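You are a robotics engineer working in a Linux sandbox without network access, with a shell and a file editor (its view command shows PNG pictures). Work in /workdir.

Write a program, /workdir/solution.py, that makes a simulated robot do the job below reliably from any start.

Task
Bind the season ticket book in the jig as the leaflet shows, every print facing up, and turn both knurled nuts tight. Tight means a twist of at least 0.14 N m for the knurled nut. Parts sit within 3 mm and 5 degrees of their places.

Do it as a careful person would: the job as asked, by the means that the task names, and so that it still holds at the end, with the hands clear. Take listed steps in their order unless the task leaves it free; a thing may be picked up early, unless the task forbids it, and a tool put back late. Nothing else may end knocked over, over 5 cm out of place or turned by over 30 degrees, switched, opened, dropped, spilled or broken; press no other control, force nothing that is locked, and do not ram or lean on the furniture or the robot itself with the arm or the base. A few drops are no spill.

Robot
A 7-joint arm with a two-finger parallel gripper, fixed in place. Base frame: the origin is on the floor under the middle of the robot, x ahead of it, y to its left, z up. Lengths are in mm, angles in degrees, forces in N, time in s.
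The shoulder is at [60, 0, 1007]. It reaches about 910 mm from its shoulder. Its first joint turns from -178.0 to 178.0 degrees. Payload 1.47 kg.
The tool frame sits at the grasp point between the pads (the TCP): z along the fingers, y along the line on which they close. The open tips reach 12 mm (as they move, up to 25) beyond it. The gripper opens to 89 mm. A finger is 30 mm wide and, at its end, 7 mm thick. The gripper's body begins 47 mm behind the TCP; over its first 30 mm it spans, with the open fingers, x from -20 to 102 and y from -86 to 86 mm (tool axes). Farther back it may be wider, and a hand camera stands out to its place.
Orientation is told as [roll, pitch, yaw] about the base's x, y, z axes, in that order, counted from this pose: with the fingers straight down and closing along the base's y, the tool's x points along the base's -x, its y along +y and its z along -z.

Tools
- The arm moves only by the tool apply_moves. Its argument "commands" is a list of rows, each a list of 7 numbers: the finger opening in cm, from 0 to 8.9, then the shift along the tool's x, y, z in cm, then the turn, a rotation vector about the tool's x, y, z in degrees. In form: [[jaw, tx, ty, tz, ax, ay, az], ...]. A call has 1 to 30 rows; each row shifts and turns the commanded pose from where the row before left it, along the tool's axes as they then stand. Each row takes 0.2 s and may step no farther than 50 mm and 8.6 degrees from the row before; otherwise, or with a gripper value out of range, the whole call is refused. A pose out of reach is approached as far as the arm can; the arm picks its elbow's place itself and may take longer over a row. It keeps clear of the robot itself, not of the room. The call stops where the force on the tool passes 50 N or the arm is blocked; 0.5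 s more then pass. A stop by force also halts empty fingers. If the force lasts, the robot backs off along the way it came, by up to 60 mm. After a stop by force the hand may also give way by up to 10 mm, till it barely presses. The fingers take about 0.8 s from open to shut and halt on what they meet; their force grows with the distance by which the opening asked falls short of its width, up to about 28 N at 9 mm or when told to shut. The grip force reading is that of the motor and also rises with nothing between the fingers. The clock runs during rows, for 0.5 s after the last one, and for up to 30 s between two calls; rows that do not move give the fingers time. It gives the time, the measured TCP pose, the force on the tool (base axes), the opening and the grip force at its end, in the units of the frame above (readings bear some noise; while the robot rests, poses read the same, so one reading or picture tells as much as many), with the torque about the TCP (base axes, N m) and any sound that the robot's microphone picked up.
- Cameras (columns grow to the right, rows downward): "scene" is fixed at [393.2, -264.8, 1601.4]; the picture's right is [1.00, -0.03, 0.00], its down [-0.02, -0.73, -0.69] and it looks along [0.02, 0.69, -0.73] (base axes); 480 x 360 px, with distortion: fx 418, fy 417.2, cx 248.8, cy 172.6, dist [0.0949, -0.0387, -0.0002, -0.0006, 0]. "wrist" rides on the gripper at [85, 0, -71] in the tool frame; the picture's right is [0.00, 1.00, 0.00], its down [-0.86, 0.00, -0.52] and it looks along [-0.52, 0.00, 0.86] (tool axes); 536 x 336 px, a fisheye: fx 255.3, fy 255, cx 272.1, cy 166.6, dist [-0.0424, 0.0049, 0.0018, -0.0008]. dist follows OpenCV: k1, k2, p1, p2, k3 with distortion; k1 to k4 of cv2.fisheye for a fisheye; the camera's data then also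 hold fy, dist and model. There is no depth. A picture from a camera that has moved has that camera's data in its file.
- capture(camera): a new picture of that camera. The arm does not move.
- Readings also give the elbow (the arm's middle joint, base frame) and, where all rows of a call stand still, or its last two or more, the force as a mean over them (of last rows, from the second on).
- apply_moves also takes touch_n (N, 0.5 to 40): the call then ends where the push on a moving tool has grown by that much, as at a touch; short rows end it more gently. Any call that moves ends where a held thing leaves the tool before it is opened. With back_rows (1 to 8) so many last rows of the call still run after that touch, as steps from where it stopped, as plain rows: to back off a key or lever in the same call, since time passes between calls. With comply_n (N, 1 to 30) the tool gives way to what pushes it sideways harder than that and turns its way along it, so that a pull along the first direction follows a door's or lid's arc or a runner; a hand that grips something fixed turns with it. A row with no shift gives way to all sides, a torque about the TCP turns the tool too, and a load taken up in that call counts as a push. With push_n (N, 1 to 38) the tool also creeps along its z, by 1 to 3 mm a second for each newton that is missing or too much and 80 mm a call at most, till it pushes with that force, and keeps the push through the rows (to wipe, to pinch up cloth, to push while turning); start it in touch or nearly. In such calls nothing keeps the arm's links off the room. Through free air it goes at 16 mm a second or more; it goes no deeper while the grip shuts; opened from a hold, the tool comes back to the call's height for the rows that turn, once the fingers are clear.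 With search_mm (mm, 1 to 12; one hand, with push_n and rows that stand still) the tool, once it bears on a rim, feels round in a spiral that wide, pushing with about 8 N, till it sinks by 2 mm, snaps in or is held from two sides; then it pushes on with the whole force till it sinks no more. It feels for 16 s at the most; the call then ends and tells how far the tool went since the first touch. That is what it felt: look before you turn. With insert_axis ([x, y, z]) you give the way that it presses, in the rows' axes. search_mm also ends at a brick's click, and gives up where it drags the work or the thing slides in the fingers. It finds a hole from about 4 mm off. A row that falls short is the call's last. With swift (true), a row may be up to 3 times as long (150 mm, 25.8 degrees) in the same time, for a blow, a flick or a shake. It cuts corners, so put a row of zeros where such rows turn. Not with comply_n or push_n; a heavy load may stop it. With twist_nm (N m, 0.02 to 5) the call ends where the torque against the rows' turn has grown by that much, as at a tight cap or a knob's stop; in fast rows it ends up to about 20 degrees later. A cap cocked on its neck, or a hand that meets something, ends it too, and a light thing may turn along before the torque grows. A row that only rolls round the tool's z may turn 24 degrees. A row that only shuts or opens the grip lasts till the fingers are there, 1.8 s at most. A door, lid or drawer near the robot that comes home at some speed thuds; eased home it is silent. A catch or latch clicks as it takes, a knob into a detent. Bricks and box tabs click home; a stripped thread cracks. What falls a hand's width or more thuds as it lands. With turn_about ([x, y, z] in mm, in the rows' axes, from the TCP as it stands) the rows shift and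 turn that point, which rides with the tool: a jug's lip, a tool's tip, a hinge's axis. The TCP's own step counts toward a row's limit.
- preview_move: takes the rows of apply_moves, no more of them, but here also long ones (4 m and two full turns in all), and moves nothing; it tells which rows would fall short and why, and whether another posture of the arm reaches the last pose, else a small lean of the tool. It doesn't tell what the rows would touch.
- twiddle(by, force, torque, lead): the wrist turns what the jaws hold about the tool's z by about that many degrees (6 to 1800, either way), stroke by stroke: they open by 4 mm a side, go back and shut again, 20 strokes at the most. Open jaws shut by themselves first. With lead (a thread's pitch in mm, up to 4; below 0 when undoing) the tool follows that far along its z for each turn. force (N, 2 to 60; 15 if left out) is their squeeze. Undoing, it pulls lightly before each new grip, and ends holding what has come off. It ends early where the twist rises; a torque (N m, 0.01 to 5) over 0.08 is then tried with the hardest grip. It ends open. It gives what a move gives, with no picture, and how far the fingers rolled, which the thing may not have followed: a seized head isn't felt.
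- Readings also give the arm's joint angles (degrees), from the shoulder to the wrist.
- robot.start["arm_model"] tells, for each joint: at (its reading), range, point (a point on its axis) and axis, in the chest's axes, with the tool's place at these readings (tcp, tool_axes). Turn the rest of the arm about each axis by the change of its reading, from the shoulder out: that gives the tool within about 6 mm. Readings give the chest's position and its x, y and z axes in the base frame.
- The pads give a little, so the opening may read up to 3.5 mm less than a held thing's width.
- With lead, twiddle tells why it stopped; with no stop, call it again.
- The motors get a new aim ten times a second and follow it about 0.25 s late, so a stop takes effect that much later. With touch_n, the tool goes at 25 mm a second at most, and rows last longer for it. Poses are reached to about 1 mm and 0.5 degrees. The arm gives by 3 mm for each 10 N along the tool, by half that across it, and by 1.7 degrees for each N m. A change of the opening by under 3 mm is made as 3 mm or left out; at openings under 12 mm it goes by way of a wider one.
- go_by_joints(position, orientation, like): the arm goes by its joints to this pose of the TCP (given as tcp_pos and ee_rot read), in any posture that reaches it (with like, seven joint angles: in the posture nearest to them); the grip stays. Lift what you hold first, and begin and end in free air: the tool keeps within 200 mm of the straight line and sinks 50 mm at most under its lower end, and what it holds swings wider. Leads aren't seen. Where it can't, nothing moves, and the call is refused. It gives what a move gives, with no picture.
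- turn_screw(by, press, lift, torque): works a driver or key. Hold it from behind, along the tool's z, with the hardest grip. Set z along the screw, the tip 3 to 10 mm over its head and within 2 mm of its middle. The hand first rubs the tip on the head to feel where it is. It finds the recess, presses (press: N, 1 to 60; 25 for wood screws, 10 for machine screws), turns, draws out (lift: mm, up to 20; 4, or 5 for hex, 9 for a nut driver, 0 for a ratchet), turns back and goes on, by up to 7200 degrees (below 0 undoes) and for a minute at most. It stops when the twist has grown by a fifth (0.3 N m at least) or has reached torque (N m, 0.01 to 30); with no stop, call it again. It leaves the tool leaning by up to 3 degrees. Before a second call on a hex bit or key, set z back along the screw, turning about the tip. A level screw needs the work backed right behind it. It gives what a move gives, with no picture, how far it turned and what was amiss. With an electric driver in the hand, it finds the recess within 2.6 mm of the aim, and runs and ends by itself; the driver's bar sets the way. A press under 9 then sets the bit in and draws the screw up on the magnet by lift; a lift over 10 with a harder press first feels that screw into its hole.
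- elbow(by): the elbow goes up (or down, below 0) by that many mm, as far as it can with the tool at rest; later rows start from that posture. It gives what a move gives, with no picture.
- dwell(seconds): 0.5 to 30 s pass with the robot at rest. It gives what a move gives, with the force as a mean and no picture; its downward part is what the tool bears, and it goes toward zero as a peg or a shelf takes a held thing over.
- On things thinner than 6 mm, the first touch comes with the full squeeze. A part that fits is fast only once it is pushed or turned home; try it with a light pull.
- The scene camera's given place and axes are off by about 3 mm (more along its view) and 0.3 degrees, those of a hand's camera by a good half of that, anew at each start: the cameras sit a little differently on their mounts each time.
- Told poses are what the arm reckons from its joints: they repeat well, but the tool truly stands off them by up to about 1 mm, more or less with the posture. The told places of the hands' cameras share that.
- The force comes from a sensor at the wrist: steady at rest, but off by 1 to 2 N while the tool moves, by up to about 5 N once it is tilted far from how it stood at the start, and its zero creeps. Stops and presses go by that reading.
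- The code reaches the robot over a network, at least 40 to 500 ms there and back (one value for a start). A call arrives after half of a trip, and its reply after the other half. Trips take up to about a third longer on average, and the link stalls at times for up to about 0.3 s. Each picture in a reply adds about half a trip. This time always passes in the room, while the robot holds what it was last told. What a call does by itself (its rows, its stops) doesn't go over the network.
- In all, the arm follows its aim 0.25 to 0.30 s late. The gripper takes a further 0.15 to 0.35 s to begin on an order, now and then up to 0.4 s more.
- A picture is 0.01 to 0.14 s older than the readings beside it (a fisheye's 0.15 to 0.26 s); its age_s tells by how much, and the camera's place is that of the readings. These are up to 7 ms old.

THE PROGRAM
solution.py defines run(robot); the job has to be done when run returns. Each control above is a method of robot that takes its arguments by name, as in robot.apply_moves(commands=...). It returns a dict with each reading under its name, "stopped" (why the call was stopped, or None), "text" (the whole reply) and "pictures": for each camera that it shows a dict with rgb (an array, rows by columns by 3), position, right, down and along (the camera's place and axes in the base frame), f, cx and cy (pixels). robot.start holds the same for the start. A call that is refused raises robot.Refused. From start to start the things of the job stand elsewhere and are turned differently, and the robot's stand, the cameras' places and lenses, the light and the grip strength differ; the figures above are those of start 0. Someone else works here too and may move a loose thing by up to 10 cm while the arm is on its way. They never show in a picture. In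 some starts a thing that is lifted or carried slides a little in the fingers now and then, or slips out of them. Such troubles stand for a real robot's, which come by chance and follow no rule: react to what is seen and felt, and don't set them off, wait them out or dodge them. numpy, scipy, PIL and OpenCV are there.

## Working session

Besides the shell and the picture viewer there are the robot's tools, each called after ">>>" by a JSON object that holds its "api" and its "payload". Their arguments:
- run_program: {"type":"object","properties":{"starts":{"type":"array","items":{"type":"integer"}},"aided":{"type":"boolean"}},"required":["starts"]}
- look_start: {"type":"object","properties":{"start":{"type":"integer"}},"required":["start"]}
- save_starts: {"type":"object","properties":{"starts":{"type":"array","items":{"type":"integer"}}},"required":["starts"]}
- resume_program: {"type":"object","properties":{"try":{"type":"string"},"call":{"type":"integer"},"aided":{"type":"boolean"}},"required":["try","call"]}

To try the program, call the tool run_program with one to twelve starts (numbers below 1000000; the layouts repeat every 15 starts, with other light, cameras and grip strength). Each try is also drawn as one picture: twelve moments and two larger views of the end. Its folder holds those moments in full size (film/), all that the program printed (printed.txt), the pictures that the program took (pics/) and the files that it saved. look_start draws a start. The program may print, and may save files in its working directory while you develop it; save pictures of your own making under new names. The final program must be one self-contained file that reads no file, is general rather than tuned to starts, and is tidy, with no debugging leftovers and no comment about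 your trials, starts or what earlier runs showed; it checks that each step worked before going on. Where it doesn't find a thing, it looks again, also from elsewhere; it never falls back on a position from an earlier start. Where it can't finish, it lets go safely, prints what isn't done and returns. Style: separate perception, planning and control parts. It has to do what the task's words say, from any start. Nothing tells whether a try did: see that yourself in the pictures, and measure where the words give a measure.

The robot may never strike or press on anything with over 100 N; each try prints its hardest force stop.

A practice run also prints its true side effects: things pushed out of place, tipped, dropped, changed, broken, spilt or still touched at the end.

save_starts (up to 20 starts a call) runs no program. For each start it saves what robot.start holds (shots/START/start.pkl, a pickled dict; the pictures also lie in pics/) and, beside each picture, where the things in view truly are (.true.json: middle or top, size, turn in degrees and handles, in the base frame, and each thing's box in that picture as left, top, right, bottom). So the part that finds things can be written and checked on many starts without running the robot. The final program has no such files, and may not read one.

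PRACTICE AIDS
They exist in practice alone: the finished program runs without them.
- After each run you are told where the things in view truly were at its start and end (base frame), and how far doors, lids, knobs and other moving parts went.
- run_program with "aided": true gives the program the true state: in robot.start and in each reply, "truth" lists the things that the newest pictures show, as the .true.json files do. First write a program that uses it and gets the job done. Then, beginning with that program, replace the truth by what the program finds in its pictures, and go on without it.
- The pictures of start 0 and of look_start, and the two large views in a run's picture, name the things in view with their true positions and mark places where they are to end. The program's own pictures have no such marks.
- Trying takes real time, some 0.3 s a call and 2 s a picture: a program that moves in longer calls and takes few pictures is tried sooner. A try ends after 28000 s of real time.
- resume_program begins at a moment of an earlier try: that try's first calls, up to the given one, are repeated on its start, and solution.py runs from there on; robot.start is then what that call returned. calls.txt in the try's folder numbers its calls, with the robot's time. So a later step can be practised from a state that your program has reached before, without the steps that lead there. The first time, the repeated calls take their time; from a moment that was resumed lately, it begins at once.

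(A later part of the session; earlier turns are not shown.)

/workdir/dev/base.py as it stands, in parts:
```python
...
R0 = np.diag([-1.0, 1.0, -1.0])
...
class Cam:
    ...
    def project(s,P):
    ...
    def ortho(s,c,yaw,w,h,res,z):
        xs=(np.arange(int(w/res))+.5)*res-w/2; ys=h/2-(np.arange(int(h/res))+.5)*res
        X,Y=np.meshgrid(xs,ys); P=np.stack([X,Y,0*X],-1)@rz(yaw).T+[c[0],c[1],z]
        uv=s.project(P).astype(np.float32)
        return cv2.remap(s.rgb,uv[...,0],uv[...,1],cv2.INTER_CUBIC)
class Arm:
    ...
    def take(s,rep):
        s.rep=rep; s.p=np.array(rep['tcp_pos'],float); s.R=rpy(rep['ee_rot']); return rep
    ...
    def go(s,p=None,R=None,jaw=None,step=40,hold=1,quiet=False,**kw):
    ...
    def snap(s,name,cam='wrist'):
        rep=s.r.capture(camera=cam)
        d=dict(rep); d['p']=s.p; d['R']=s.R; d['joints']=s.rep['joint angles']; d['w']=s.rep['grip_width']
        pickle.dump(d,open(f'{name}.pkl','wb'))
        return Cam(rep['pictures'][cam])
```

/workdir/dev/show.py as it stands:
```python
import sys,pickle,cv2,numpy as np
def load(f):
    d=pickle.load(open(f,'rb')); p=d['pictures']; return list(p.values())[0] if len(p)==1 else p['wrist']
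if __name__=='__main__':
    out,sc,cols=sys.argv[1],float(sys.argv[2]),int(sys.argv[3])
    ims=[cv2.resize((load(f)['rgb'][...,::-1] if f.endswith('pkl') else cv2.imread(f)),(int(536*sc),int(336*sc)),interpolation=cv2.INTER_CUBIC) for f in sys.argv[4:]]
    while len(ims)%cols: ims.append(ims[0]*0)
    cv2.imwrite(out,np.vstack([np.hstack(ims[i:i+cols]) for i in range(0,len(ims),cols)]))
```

View /workdir/v/a.png

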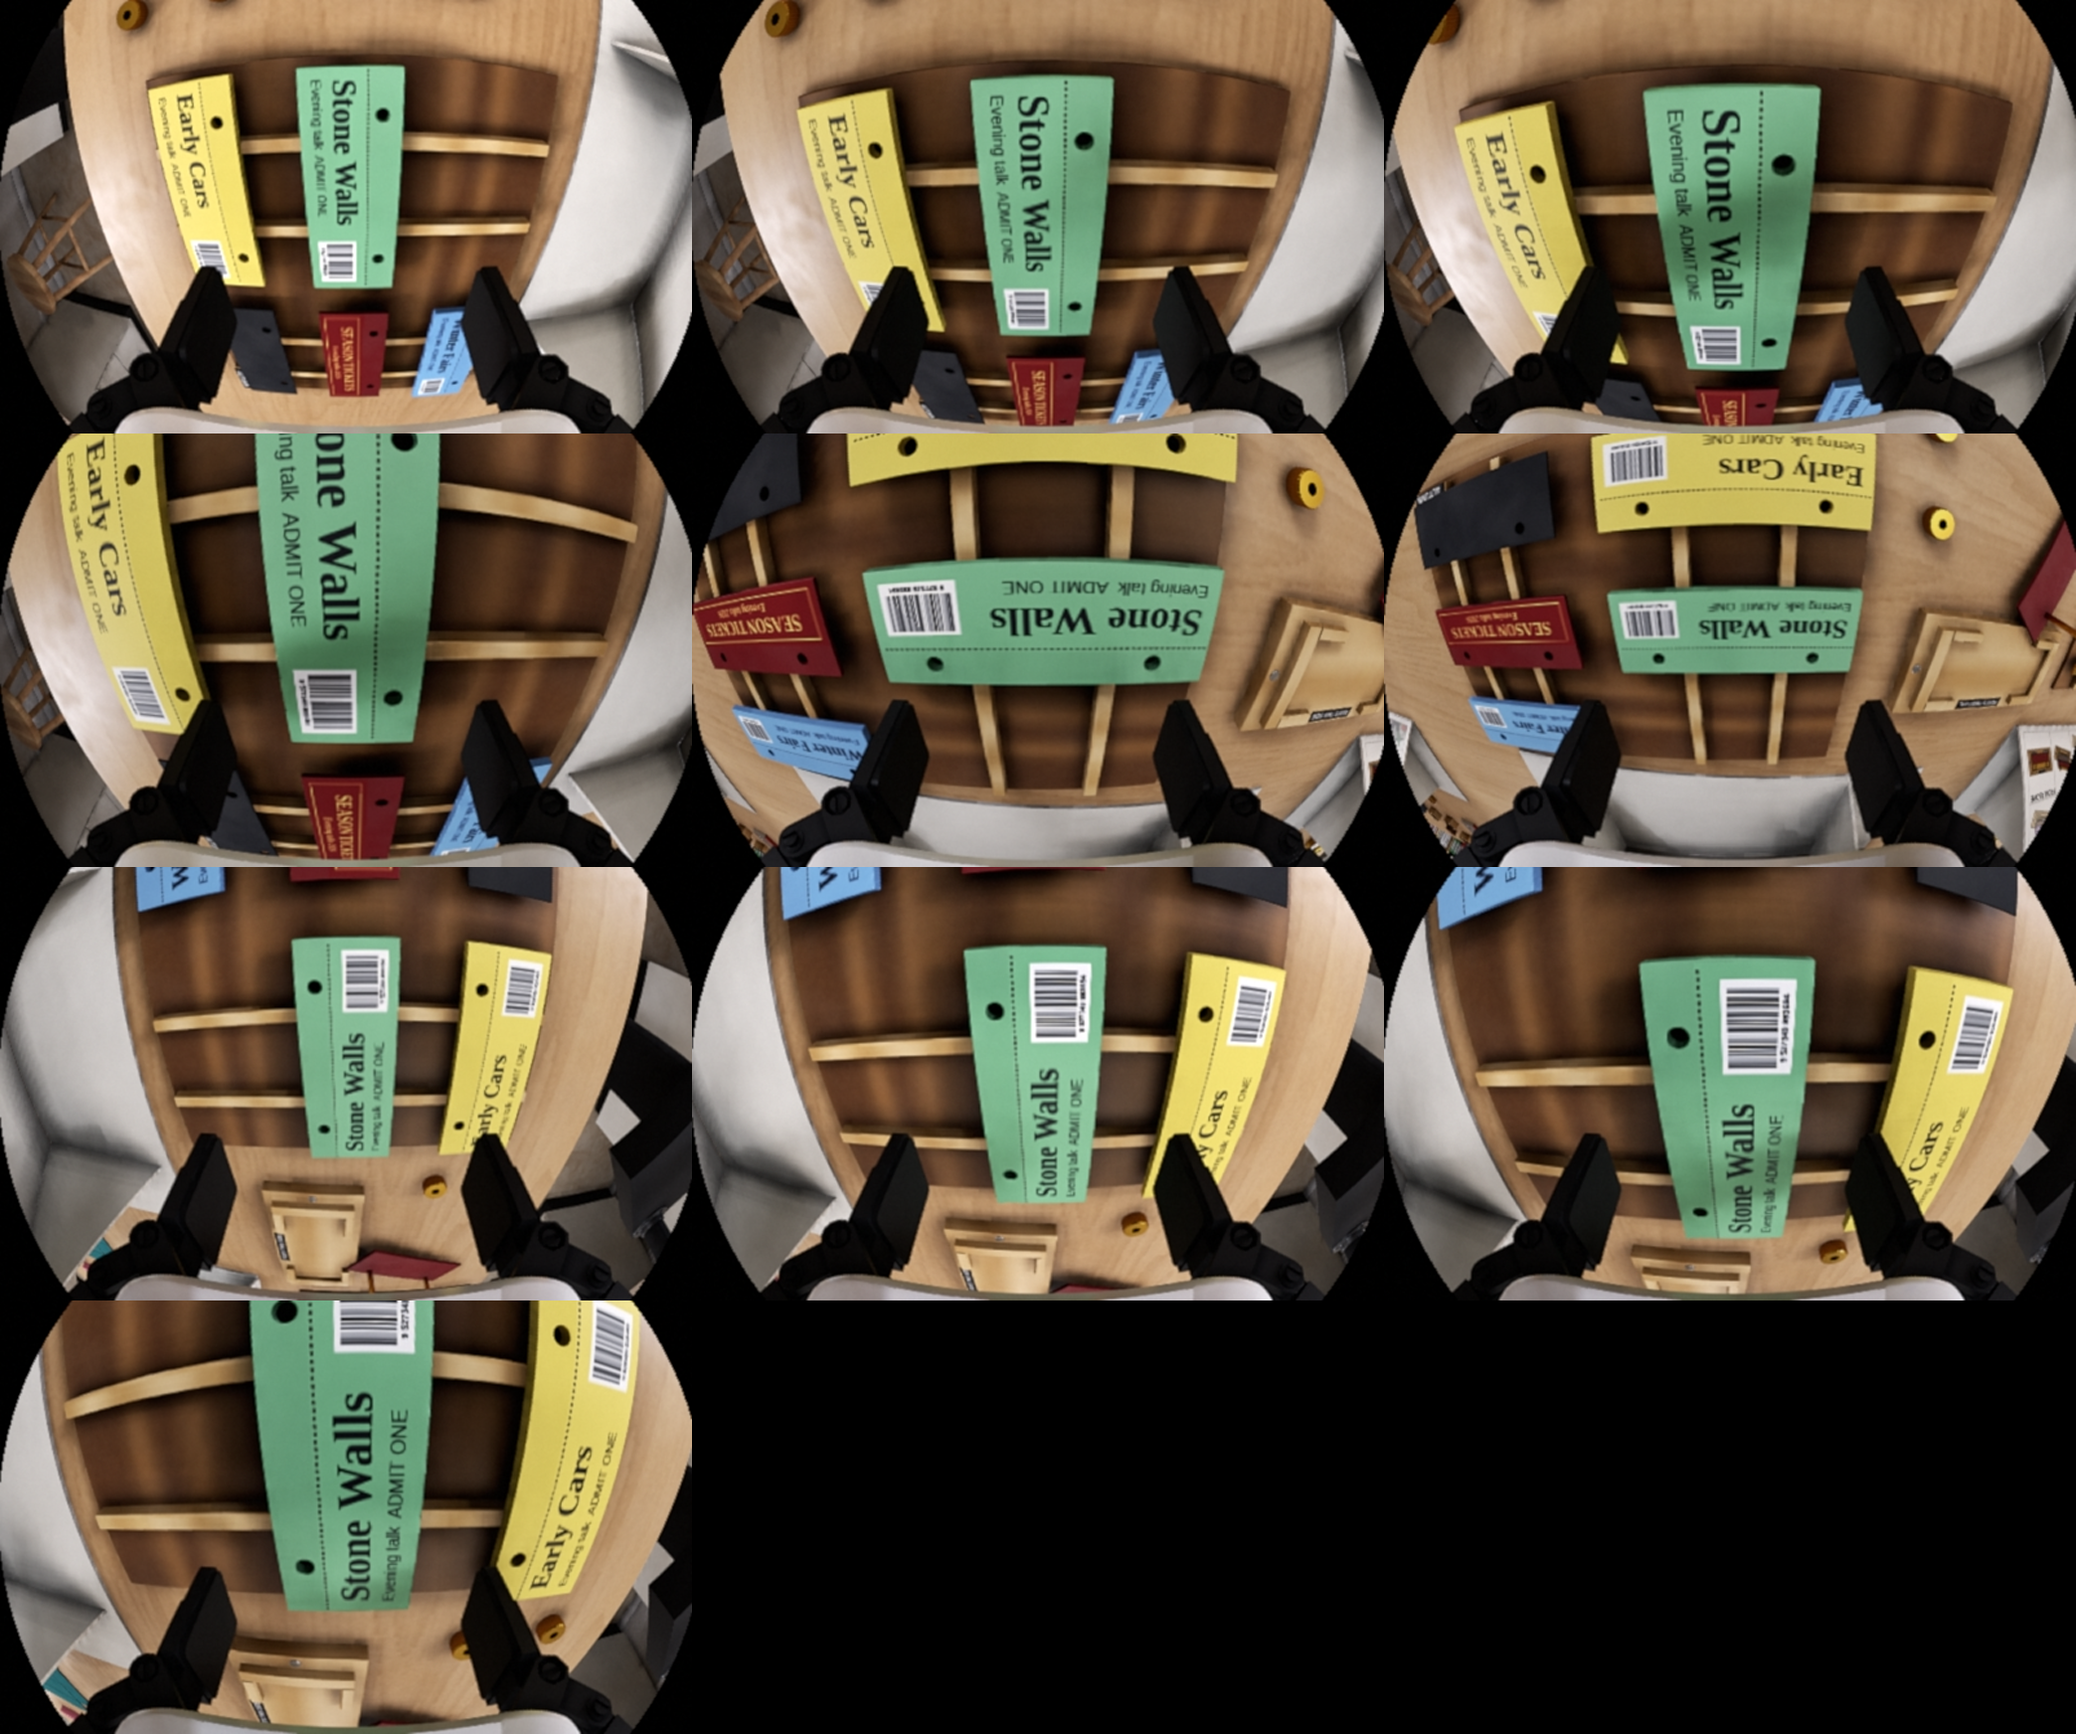

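```bash
cd /workdir; python3 - <<'E'
import sys; sys.path.insert(0,'/workdir/dev')
from base import *
from show import load
for k in range(10,14):
    d=pickle.load(open(f'/workdir/runs/005_start0/n{k}.pkl','rb'))
    print(k,[(t['name'],t['centre'],t['yaw'],t['tilt']) for t in d['truth'] if t['name'][:5] in('green','front')])
ims=[]
for k in range(10):
    c=Cam(load(f'runs/005_start0/g{k}.pkl'))
    im=c.ortho((532,367),-42,160,70,0.16,761)[...,::-1].copy()
    for x in (-70,-45,45,70): cv2.line(im,(int((x+80)/.16),0),(int((x+80)/.16),20),(0,0,255))
    ims.append(im)
cv2.imwrite('v/a.png',np.vstack([np.hstack(ims[i:i+2]) for i in range(0,10,2)]))
E
python3 dev/show.py v/b.png 1.3 3 runs/005_start0/n1?.pkl runs/005_start0/b1?.pkl runs/005_start0/s*.pkl
```

```text
10 [('green ticket pad', [532.0, 367.0, 758.0], -42.0, 0), ('front cover', [659.0, 254.0, 756.0], -42.0, 0)]
11 [('green ticket pad', [532.0, 367.0, 758.0], -42.0, 0), ('front cover', [659.0, 254.0, 756.0], -42.0, 0)]
12 [('green ticket pad', [539.0, 364.0, 758.0], -38.0, 0), ('front cover', [659.0, 254.0, 756.0], -42.0, 0)]
13 [('green ticket pad', [567.0, 351.0, 757.0], -26.0, 7), ('front cover', [668.0, 248.0, 756.0], -47.0, 0)]
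```

View /workdir/v/a.png

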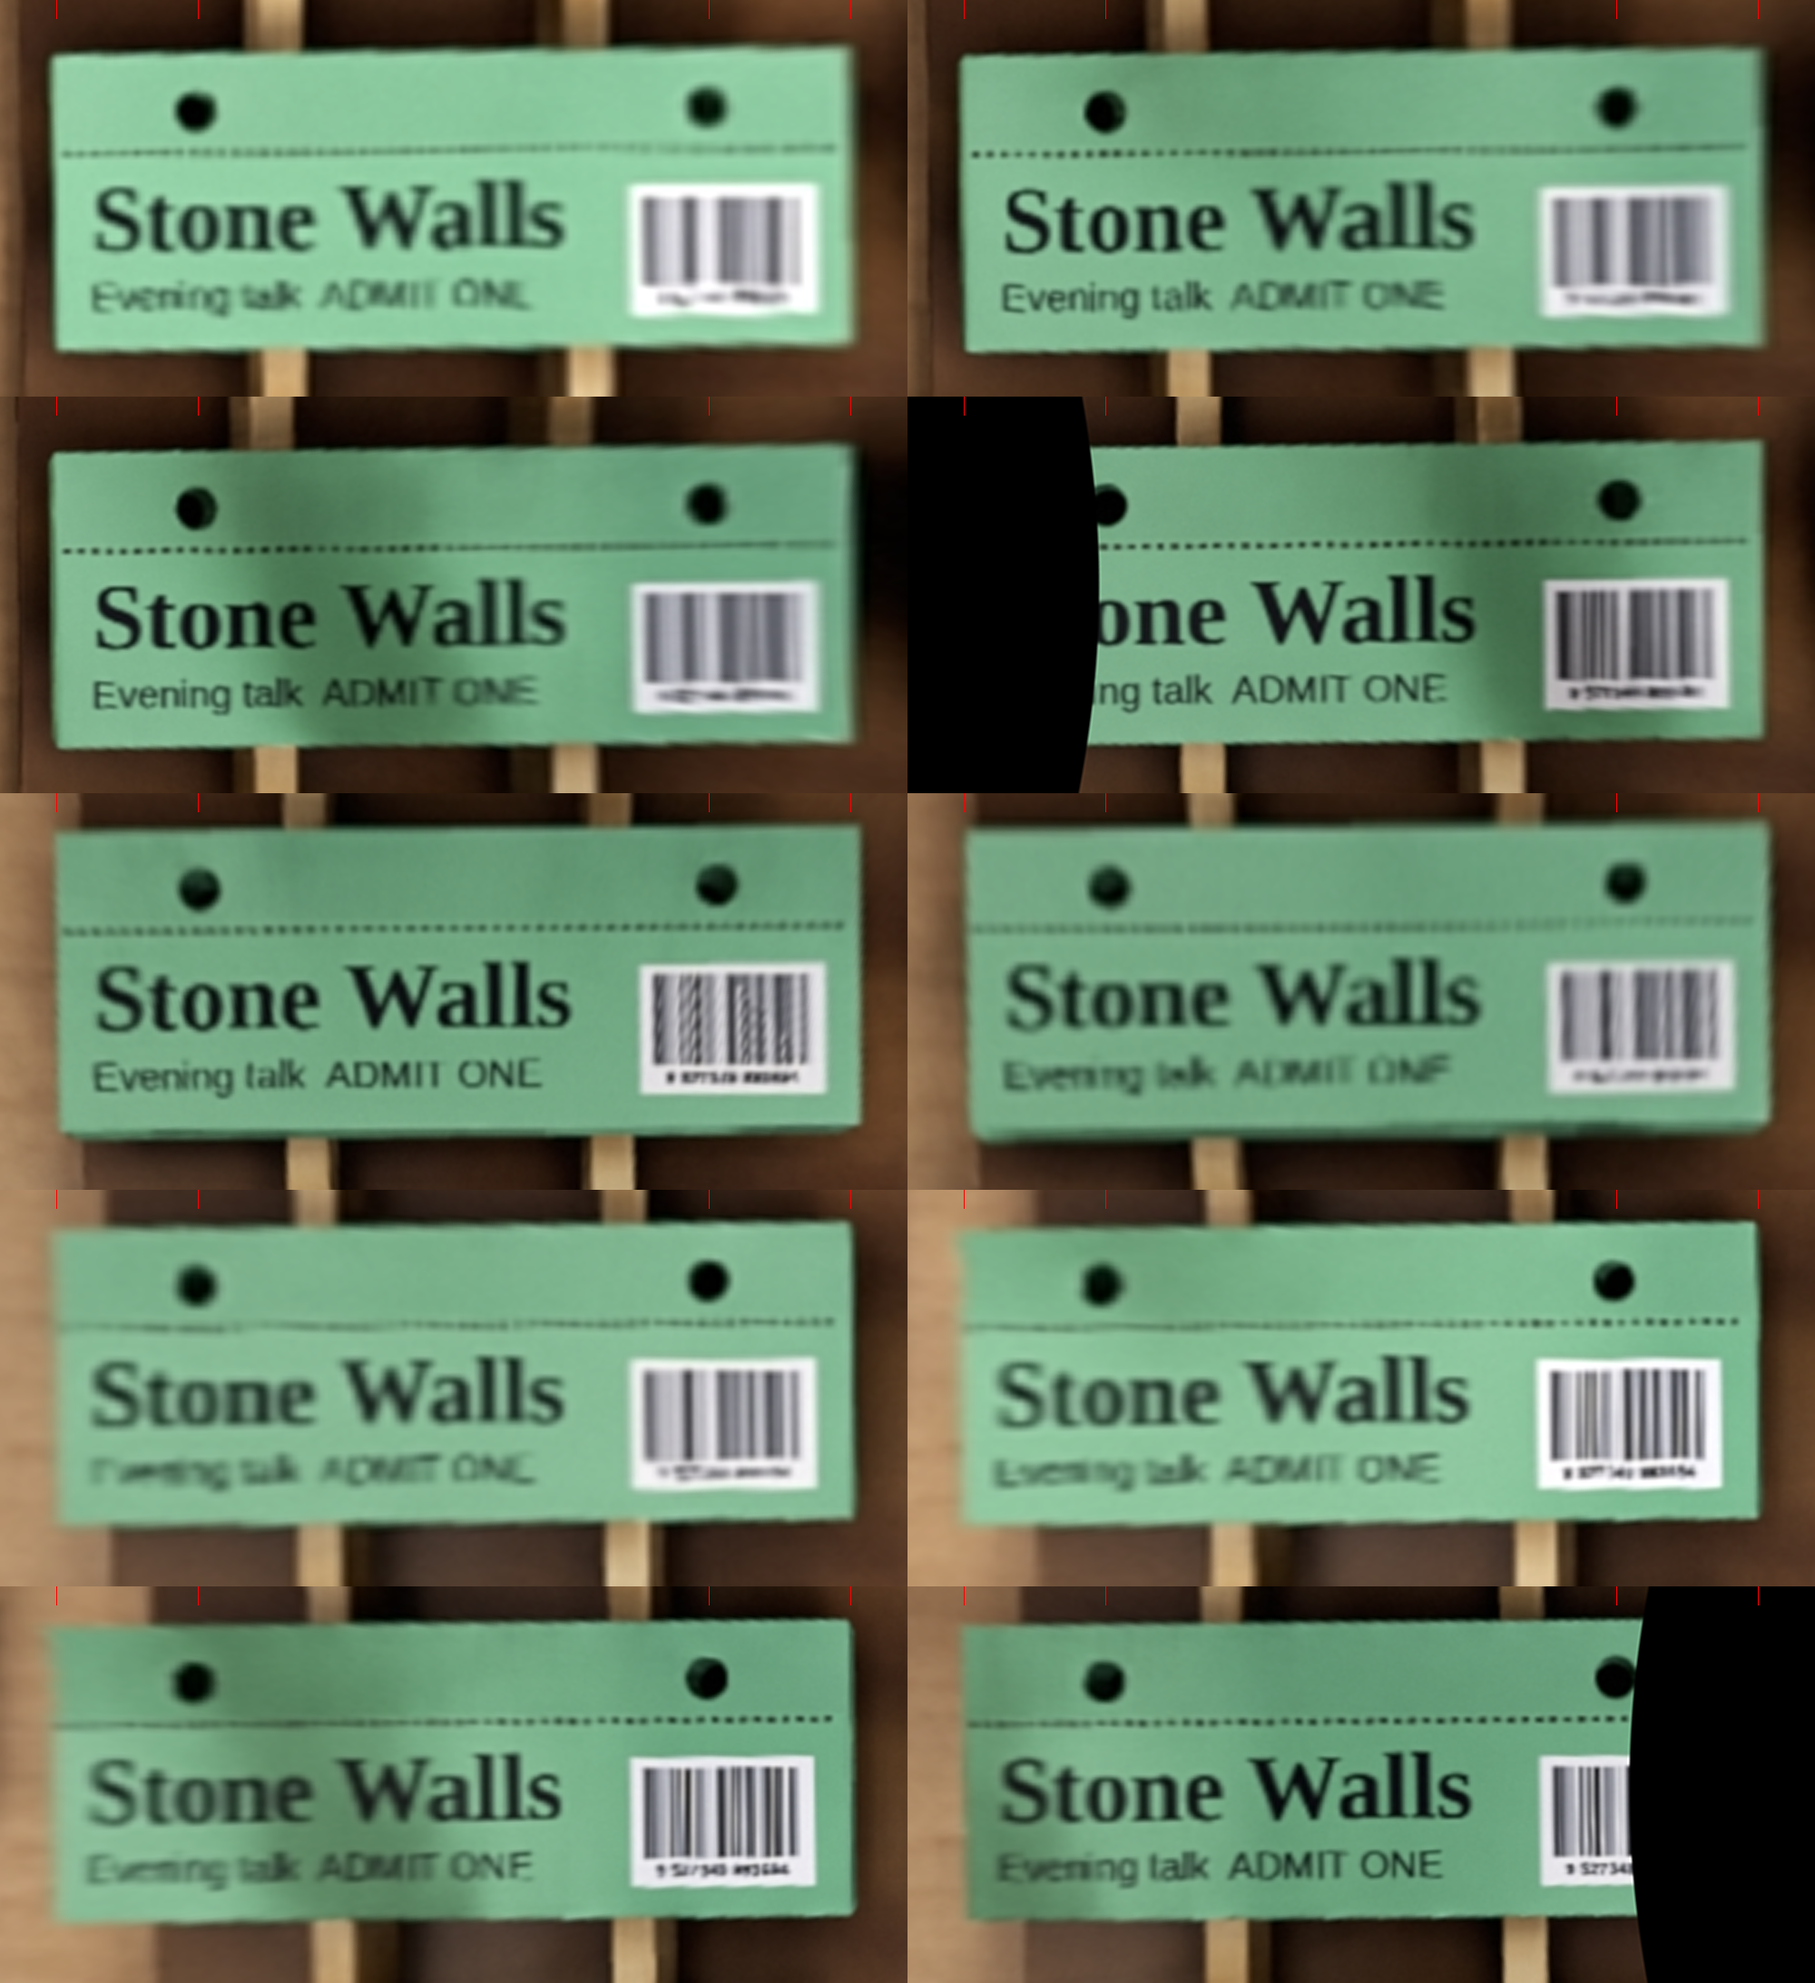

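View /workdir/v/b.png

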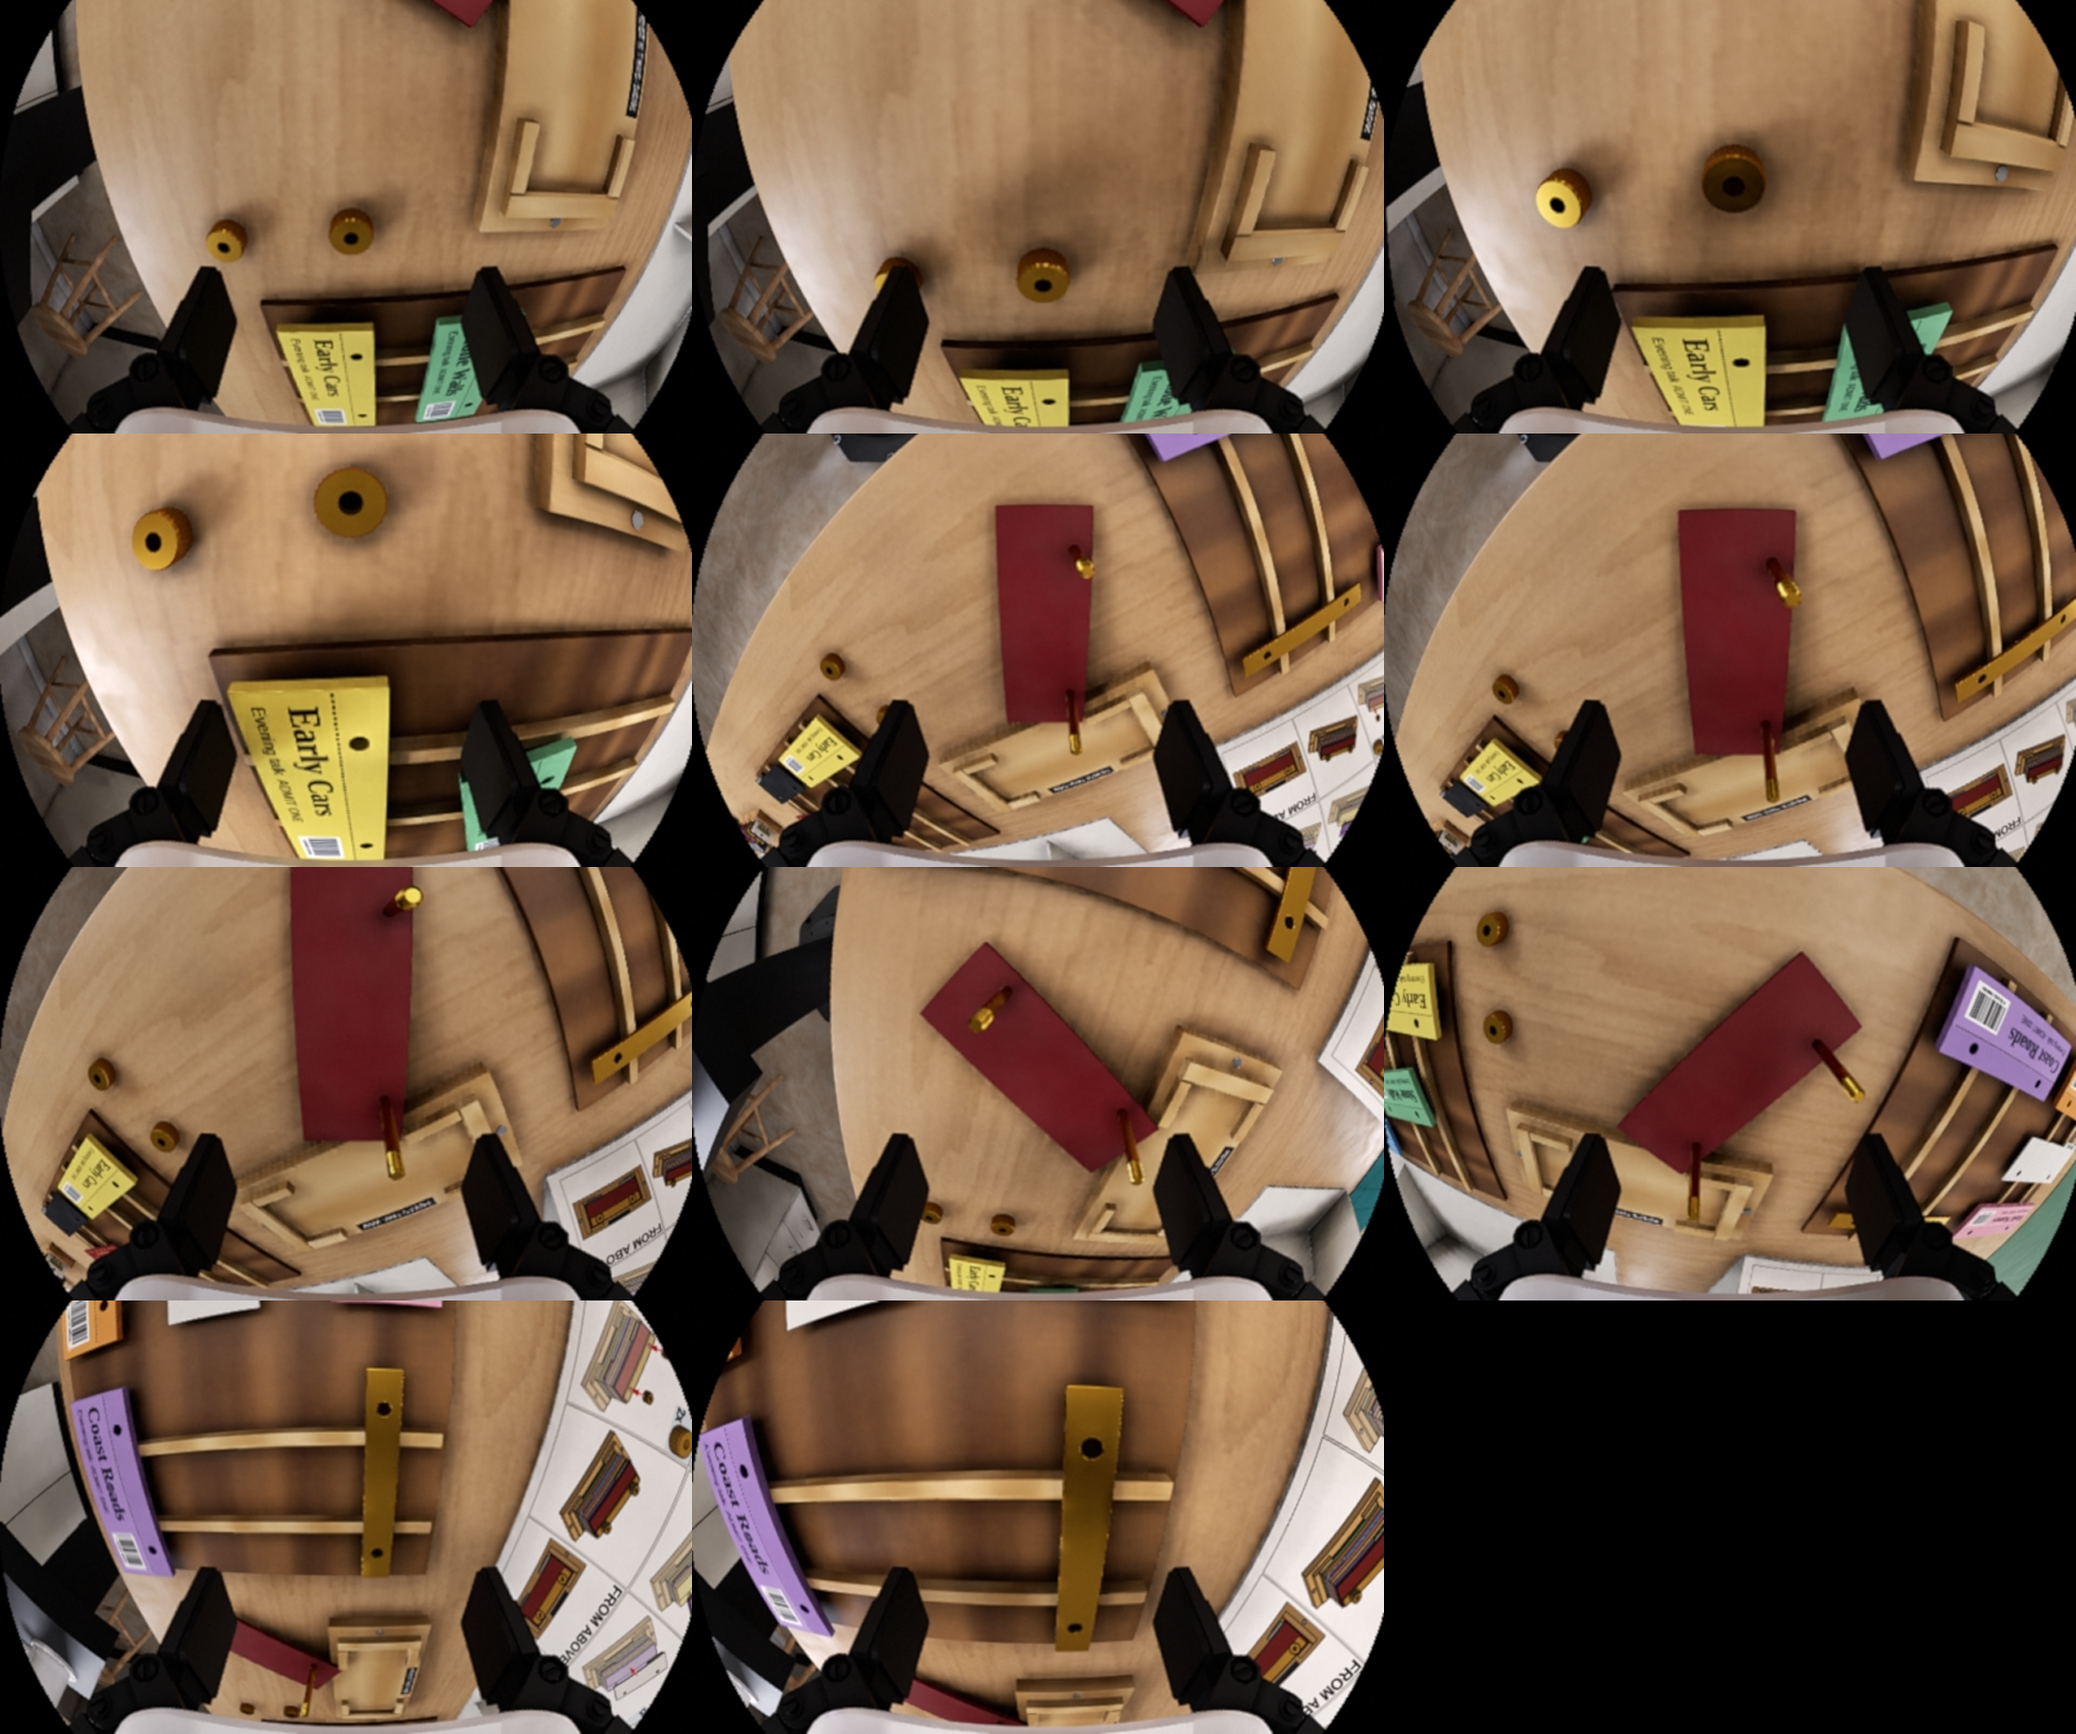

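```bash
cd /workdir/dev; cat > e4.py <<'E'
def run(robot):
    a=Arm(robot)
    sc=Cam(robot.start['pictures']['scene'])
    a.go([300,300,1100])
    right,dn,al=sc.M
    P=sc.pos+al*520+right*120
    def gj(p,R):
        e=Rot.from_matrix(R@R0).as_euler('xyz',degrees=True)
        robot.go_by_joints(position=[float(v) for v in p],orientation=[float(v) for v in e]); a.take(robot.dwell(seconds=0.5)); a.cp=np.array(p); a.cR=R
        print(a.p,a.rep['joint angles'])
    R=np.stack([-al,np.cross(right,-al),right],1)
    gj(P,R)
    for w in (89,64,48,20):
        a.go(jaw=w,hold=5); a.snap(f'x{w}','scene')
    R=np.stack([-dn,np.cross(right,-dn),right],1)
    gj(P,R); a.snap('y20','scene')
E
cat base.py e4.py > ../solution.py
```

```text
(no output)
```

>>> {"api": "run_program", "payload": {"starts": [0], "aided": true}}

```text
start 0: the program ran to its end; ended at 22 s after 14 calls; force stops 0; side effects: none; picture: runs/006_start0/film.png
truly, at the start (base frame, mm): back cover middle [284.0, 500.0, 776.0], turned 13.0 degrees; green ticket pad middle [532.0, 367.0, 758.0], turned -42.0 degrees; orange ticket pad middle [-9.0, 687.0, 758.0], turned -45.0 degrees; blue ticket pad middle [717.0, 319.0, 758.0], turned -42.0 degrees; black divider middle [599.0, 186.0, 756.0], turned -42.0 degrees; pink ticket pad middle [115.0, 810.0, 758.0], turned -45.0 degrees; yellow ticket pad middle [474.0, 302.0, 758.0], turned -42.0 degrees; purple ticket pad middle [111.0, 567.0, 758.0], turned -45.0 degrees; white divider middle [51.0, 746.0, 756.0], turned -45.0 degrees; front cover middle [659.0, 254.0, 756.0], turned -42.0 degrees; binding strap middle [235.0, 689.0, 756.0], turned -45.0 degrees; knurled nut middle [355.0, 349.0, 745.0], turned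 116.0 degrees; knurled nut middle [394.0, 397.0, 745.0], turned -77.0 degrees; ribbed board middle [113.0, 688.0, 747.0], turned -45.0 degrees
truly, at the end (base frame, mm): green ticket pad middle [532.0, 367.0, 758.0], turned -42.0 degrees; blue ticket pad middle [717.0, 319.0, 758.0], turned -42.0 degrees; black divider middle [599.0, 186.0, 756.0], turned -42.0 degrees; pink ticket pad middle [115.0, 810.0, 758.0], turned -45.0 degrees; yellow ticket pad middle [474.0, 302.0, 758.0], turned -42.0 degrees; white divider middle [51.0, 746.0, 756.0], turned -45.0 degrees; front cover middle [659.0, 254.0, 756.0], turned -42.0 degrees; binding strap middle [235.0, 689.0, 756.0], turned -45.0 degrees; knurled nut middle [355.0, 349.0, 745.0], turned 116.0 degrees; knurled nut middle [394.0, 397.0, 745.0], turned -77.0 degrees
go [ 300.  300. 1100.] -> [ 299.9  299.9 1101. ] [-0.1 -0.1  1. ] [0.1, -0.3, 0.3] F [0.2, 0.4, -0.2] [-0.05, 0.02, 0.0] w 88.8 0.0 stop  t 2.2 {}
[ 524.4   88.3 1223.1] [-8.2, -37.0, 15.6, 135.4, -145.3, 10.2, -161.5]
go [ 524.    88.1 1223. ] -> [ 524.3   88.3 1223.1] [0.3 0.2 0.1] [-90.0, 46.6, 88.4] F [3.6, -1.8, -2.9] [0.0, -0.43, 0.25] w 88.8 0.1 stop  t 8.5 {}
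go [ 524.    88.1 1223. ] -> [ 524.3   88.3 1223.1] [0.3 0.2 0.1] [-90.0, 46.6, 88.4] F [3.9, -1.6, -2.9] [0.0, -0.42, 0.23] w 64.0 0.0 stop  t 11.0 {}
go [ 524.    88.1 1223. ] -> [ 524.3   88.3 1223.1] [0.3 0.2 0.1] [-90.0, 46.6, 88.4] F [3.8, -1.6, -2.7] [0.0, -0.4, 0.22] w 48.0 0.2 stop  t 13.3 {}
go [ 524.    88.1 1223. ] -> [ 524.3   88.3 1223.1] [0.3 0.2 0.1] [-90.0, 46.6, 88.4] F [4.0, -1.6, -3.0] [0.0, -0.44, 0.22] w 20.0 0.1 stop  t 15.8 {}
[ 524.1   88.4 1223.3] [38.2, -40.3, -20.0, 142.1, -127.0, 30.3, 70.4]
```

```bash
cd /workdir; python3 - <<'E'
import sys; sys.path.insert(0,'/workdir/dev')
from base import *
ims=[]
for n in ['x89','x64','x48','y20']:
    d=pickle.load(open(f'runs/006_start0/{n}.pkl','rb')); c=Cam(d['pictures']['scene'])
    res=0.5
    zs=np.arange(-290,40,res); us=np.arange(-130,130,res)
    Z,U=np.meshgrid(zs,us)
    L=np.stack([0*U,U,Z],-1) if n[0]=='x' else np.stack([U,0*U,Z],-1)
    uv=c.project(L@d['R'].T+d['p']).astype(np.float32)
    im=cv2.remap(c.rgb,uv[...,0],uv[...,1],cv2.INTER_CUBIC)[...,::-1].copy()
    for z in range(-250,40,50):
        cv2.line(im,(int((z+290)/res),0),(int((z+290)/res),520),(0,0,255)); cv2.putText(im,str(z),(int((z+290)/res),12),0,.4,(0,255,255))
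    for u in range(-100,101,50):
        cv2.line(im,(0,int((u+130)/res)),(660,int((u+130)/res)),(0,0,255)); cv2.putText(im,str(u),(0,int((u+130)/res)),0,.4,(0,255,255))
    ims.append(im)
cv2.imwrite('v/a.png',np.vstack([np.hstack(ims[i:i+2]) for i in range(0,4,2)]))
E
```

```text
(no output)
```

View /workdir/v/a.png

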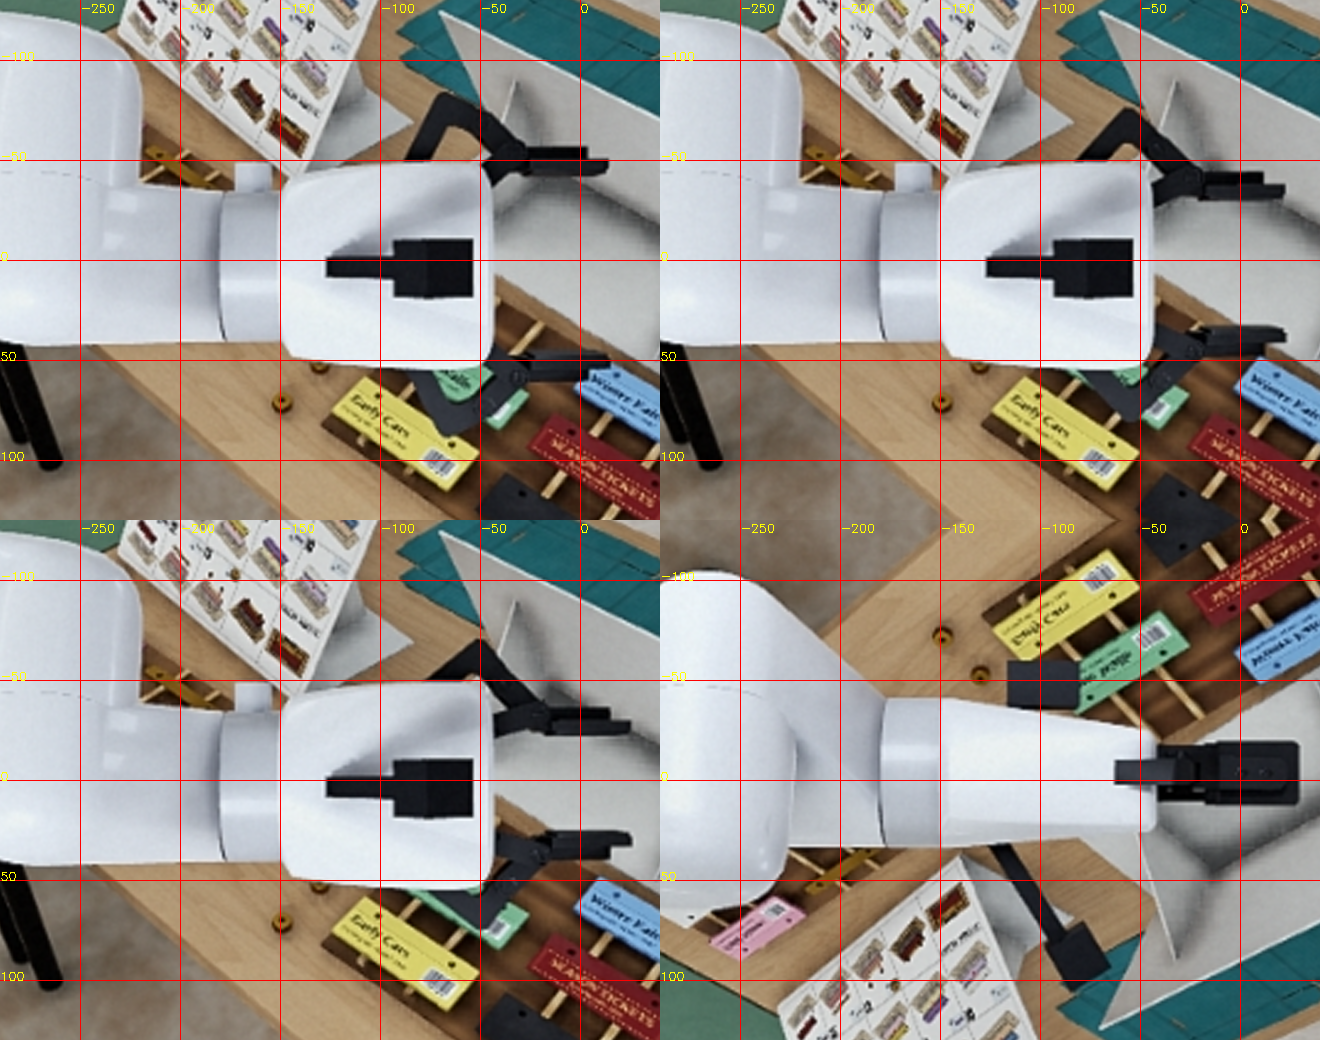

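```bash
cd /workdir/dev; cat > geo.py <<'E'
"""Bind the season ticket book: back cover into the jig, the sheets and the strap onto its posts, two nuts on top.

The file has four parts: geometry, perception, planning and control. Lengths are in mm, angles in degrees, and a
pose is a 4 x 4 matrix. The frame of a sheet, a cover or the strap lies on its top face, midway between its holes
(or posts), with x along its length and y towards the bound edge.
"""
from collections import namedtuple

import cv2
import numpy as np
from scipy.spatial.transform import Rotation

# ---------------------------------------------------------------------------------------------------------------
# Geometry
# ---------------------------------------------------------------------------------------------------------------

FINGERS_DOWN = np.diag([-1.0, 1.0, -1.0, 1.0])


def shift(x=0.0, y=0.0, z=0.0):
    pose = np.eye(4)
    pose[:3, 3] = x, y, z
    return pose


def turn(x=0.0, y=0.0, z=0.0):
    """Pose that turns by the given rotation vector."""
    pose = np.eye(4)
    pose[:3, :3] = Rotation.from_rotvec([x, y, z], degrees=True).as_matrix()
    return pose


def nudge(step):
    """Pose made of three shifts and a rotation vector."""
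    return shift(*step[:3]) @ turn(*step[3:6])


def difference(a, b):
    """The step that leads from pose a to pose b, in the axes of a."""
    between = inverse(a) @ b
    return np.r_[between[:3, 3], Rotation.from_matrix(between[:3, :3]).as_rotvec(degrees=True)]


def inverse(pose):
    result = np.eye(4)
    result[:3, :3] = pose[:3, :3].T
    result[:3, 3] = -pose[:3, :3].T @ pose[:3, 3]
    return result


def transform(pose, points):
    return np.asarray(points, float) @ pose[:3, :3].T + pose[:3, 3]


def place(pose):
    return pose[:3, 3].copy()


def heading(pose):
    return float(np.degrees(np.arctan2(pose[1, 0], pose[0, 0])))


def slope(pose):
    """Angle between the pose's z and the vertical."""
    return float(np.degrees(np.arccos(min(1.0, abs(pose[2, 2])))))


def level(pose):
    return shift(*place(pose)) @ turn(z=heading(pose))


def raised(pose, by):
    return shift(z=by) @ pose


def at_height(pose, z):
    return raised(pose, z - pose[2, 3])


def wrap(angle):
    return (angle + 180.0) % 360.0 - 180.0


def unit(vectors):
    return vectors / (np.linalg.norm(vectors, axis=-1, keepdims=True) + 1e-9)

E
cat > reach_test.py <<'E'
from geo import *
import json
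S=np.array([60,0,1007.])
def stretch(T):
    w=place(T)-247*T[:3,2]-S; a=w@T[:3,2]; b=np.sqrt(w@w-a*a); return np.hypot(a,b-76)
for s in range(15):
    Ts={}
    for c in ('scene','wrist'):
        for t in json.load(open(f'/workdir/shots/{s}/pics/000_{c}.true.json'))['things']: Ts[t['name']]=t
    out=[]
    for n,t in Ts.items():
        if not any(k in n for k in ('pad','divider','front','strap')): continue
        P=shift(*t['centre'])@turn(z=t['yaw'])
        res=[]
        for off in (0,49):
            best=None
            for lean in range(0,45,2):
                for side in (0,180):
                    G=P@turn(z=side)@FINGERS_DOWN@shift(x=-off)@turn(y=lean)@shift(z=-19)
                    if max(stretch(G),stretch(raised(G,70)))<640: best=lean;break
                if best is not None: break
            res.append(best)
        if res[0]!=0: out.append((n.split()[0],res))
    print(s,out)
E
python3 reach_test.py
```

```text
0 [('blue', [14, 4]), ('pink', [44, 28]), ('white', [12, 2]), ('binding', [2, 0])]
1 []
2 []
3 [('pink', [6, 0])]
4 [('orange', [4, 0]), ('pink', [36, 22]), ('white', [16, 4])]
5 [('pink', [12, 2])]
6 [('pink', [42, 28]), ('white', [6, 0]), ('binding', [2, 0])]
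7 [('pink', [2, 0])]
8 [('pink', [44, 28]), ('white', [12, 2]), ('binding', [2, 0])]
9 [('pink', [22, 12])]
10 [('blue', [22, 12]), ('pink', [32, 22])]
11 [('pink', [14, 4])]
12 [('blue', [18, 8]), ('pink', [38, 24]), ('white', [2, 0])]
13 [('pink', [30, 18])]
14 [('blue', [20, 10]), ('pink', [42, 28]), ('white', [8, 0]), ('binding', [2, 0])]
```

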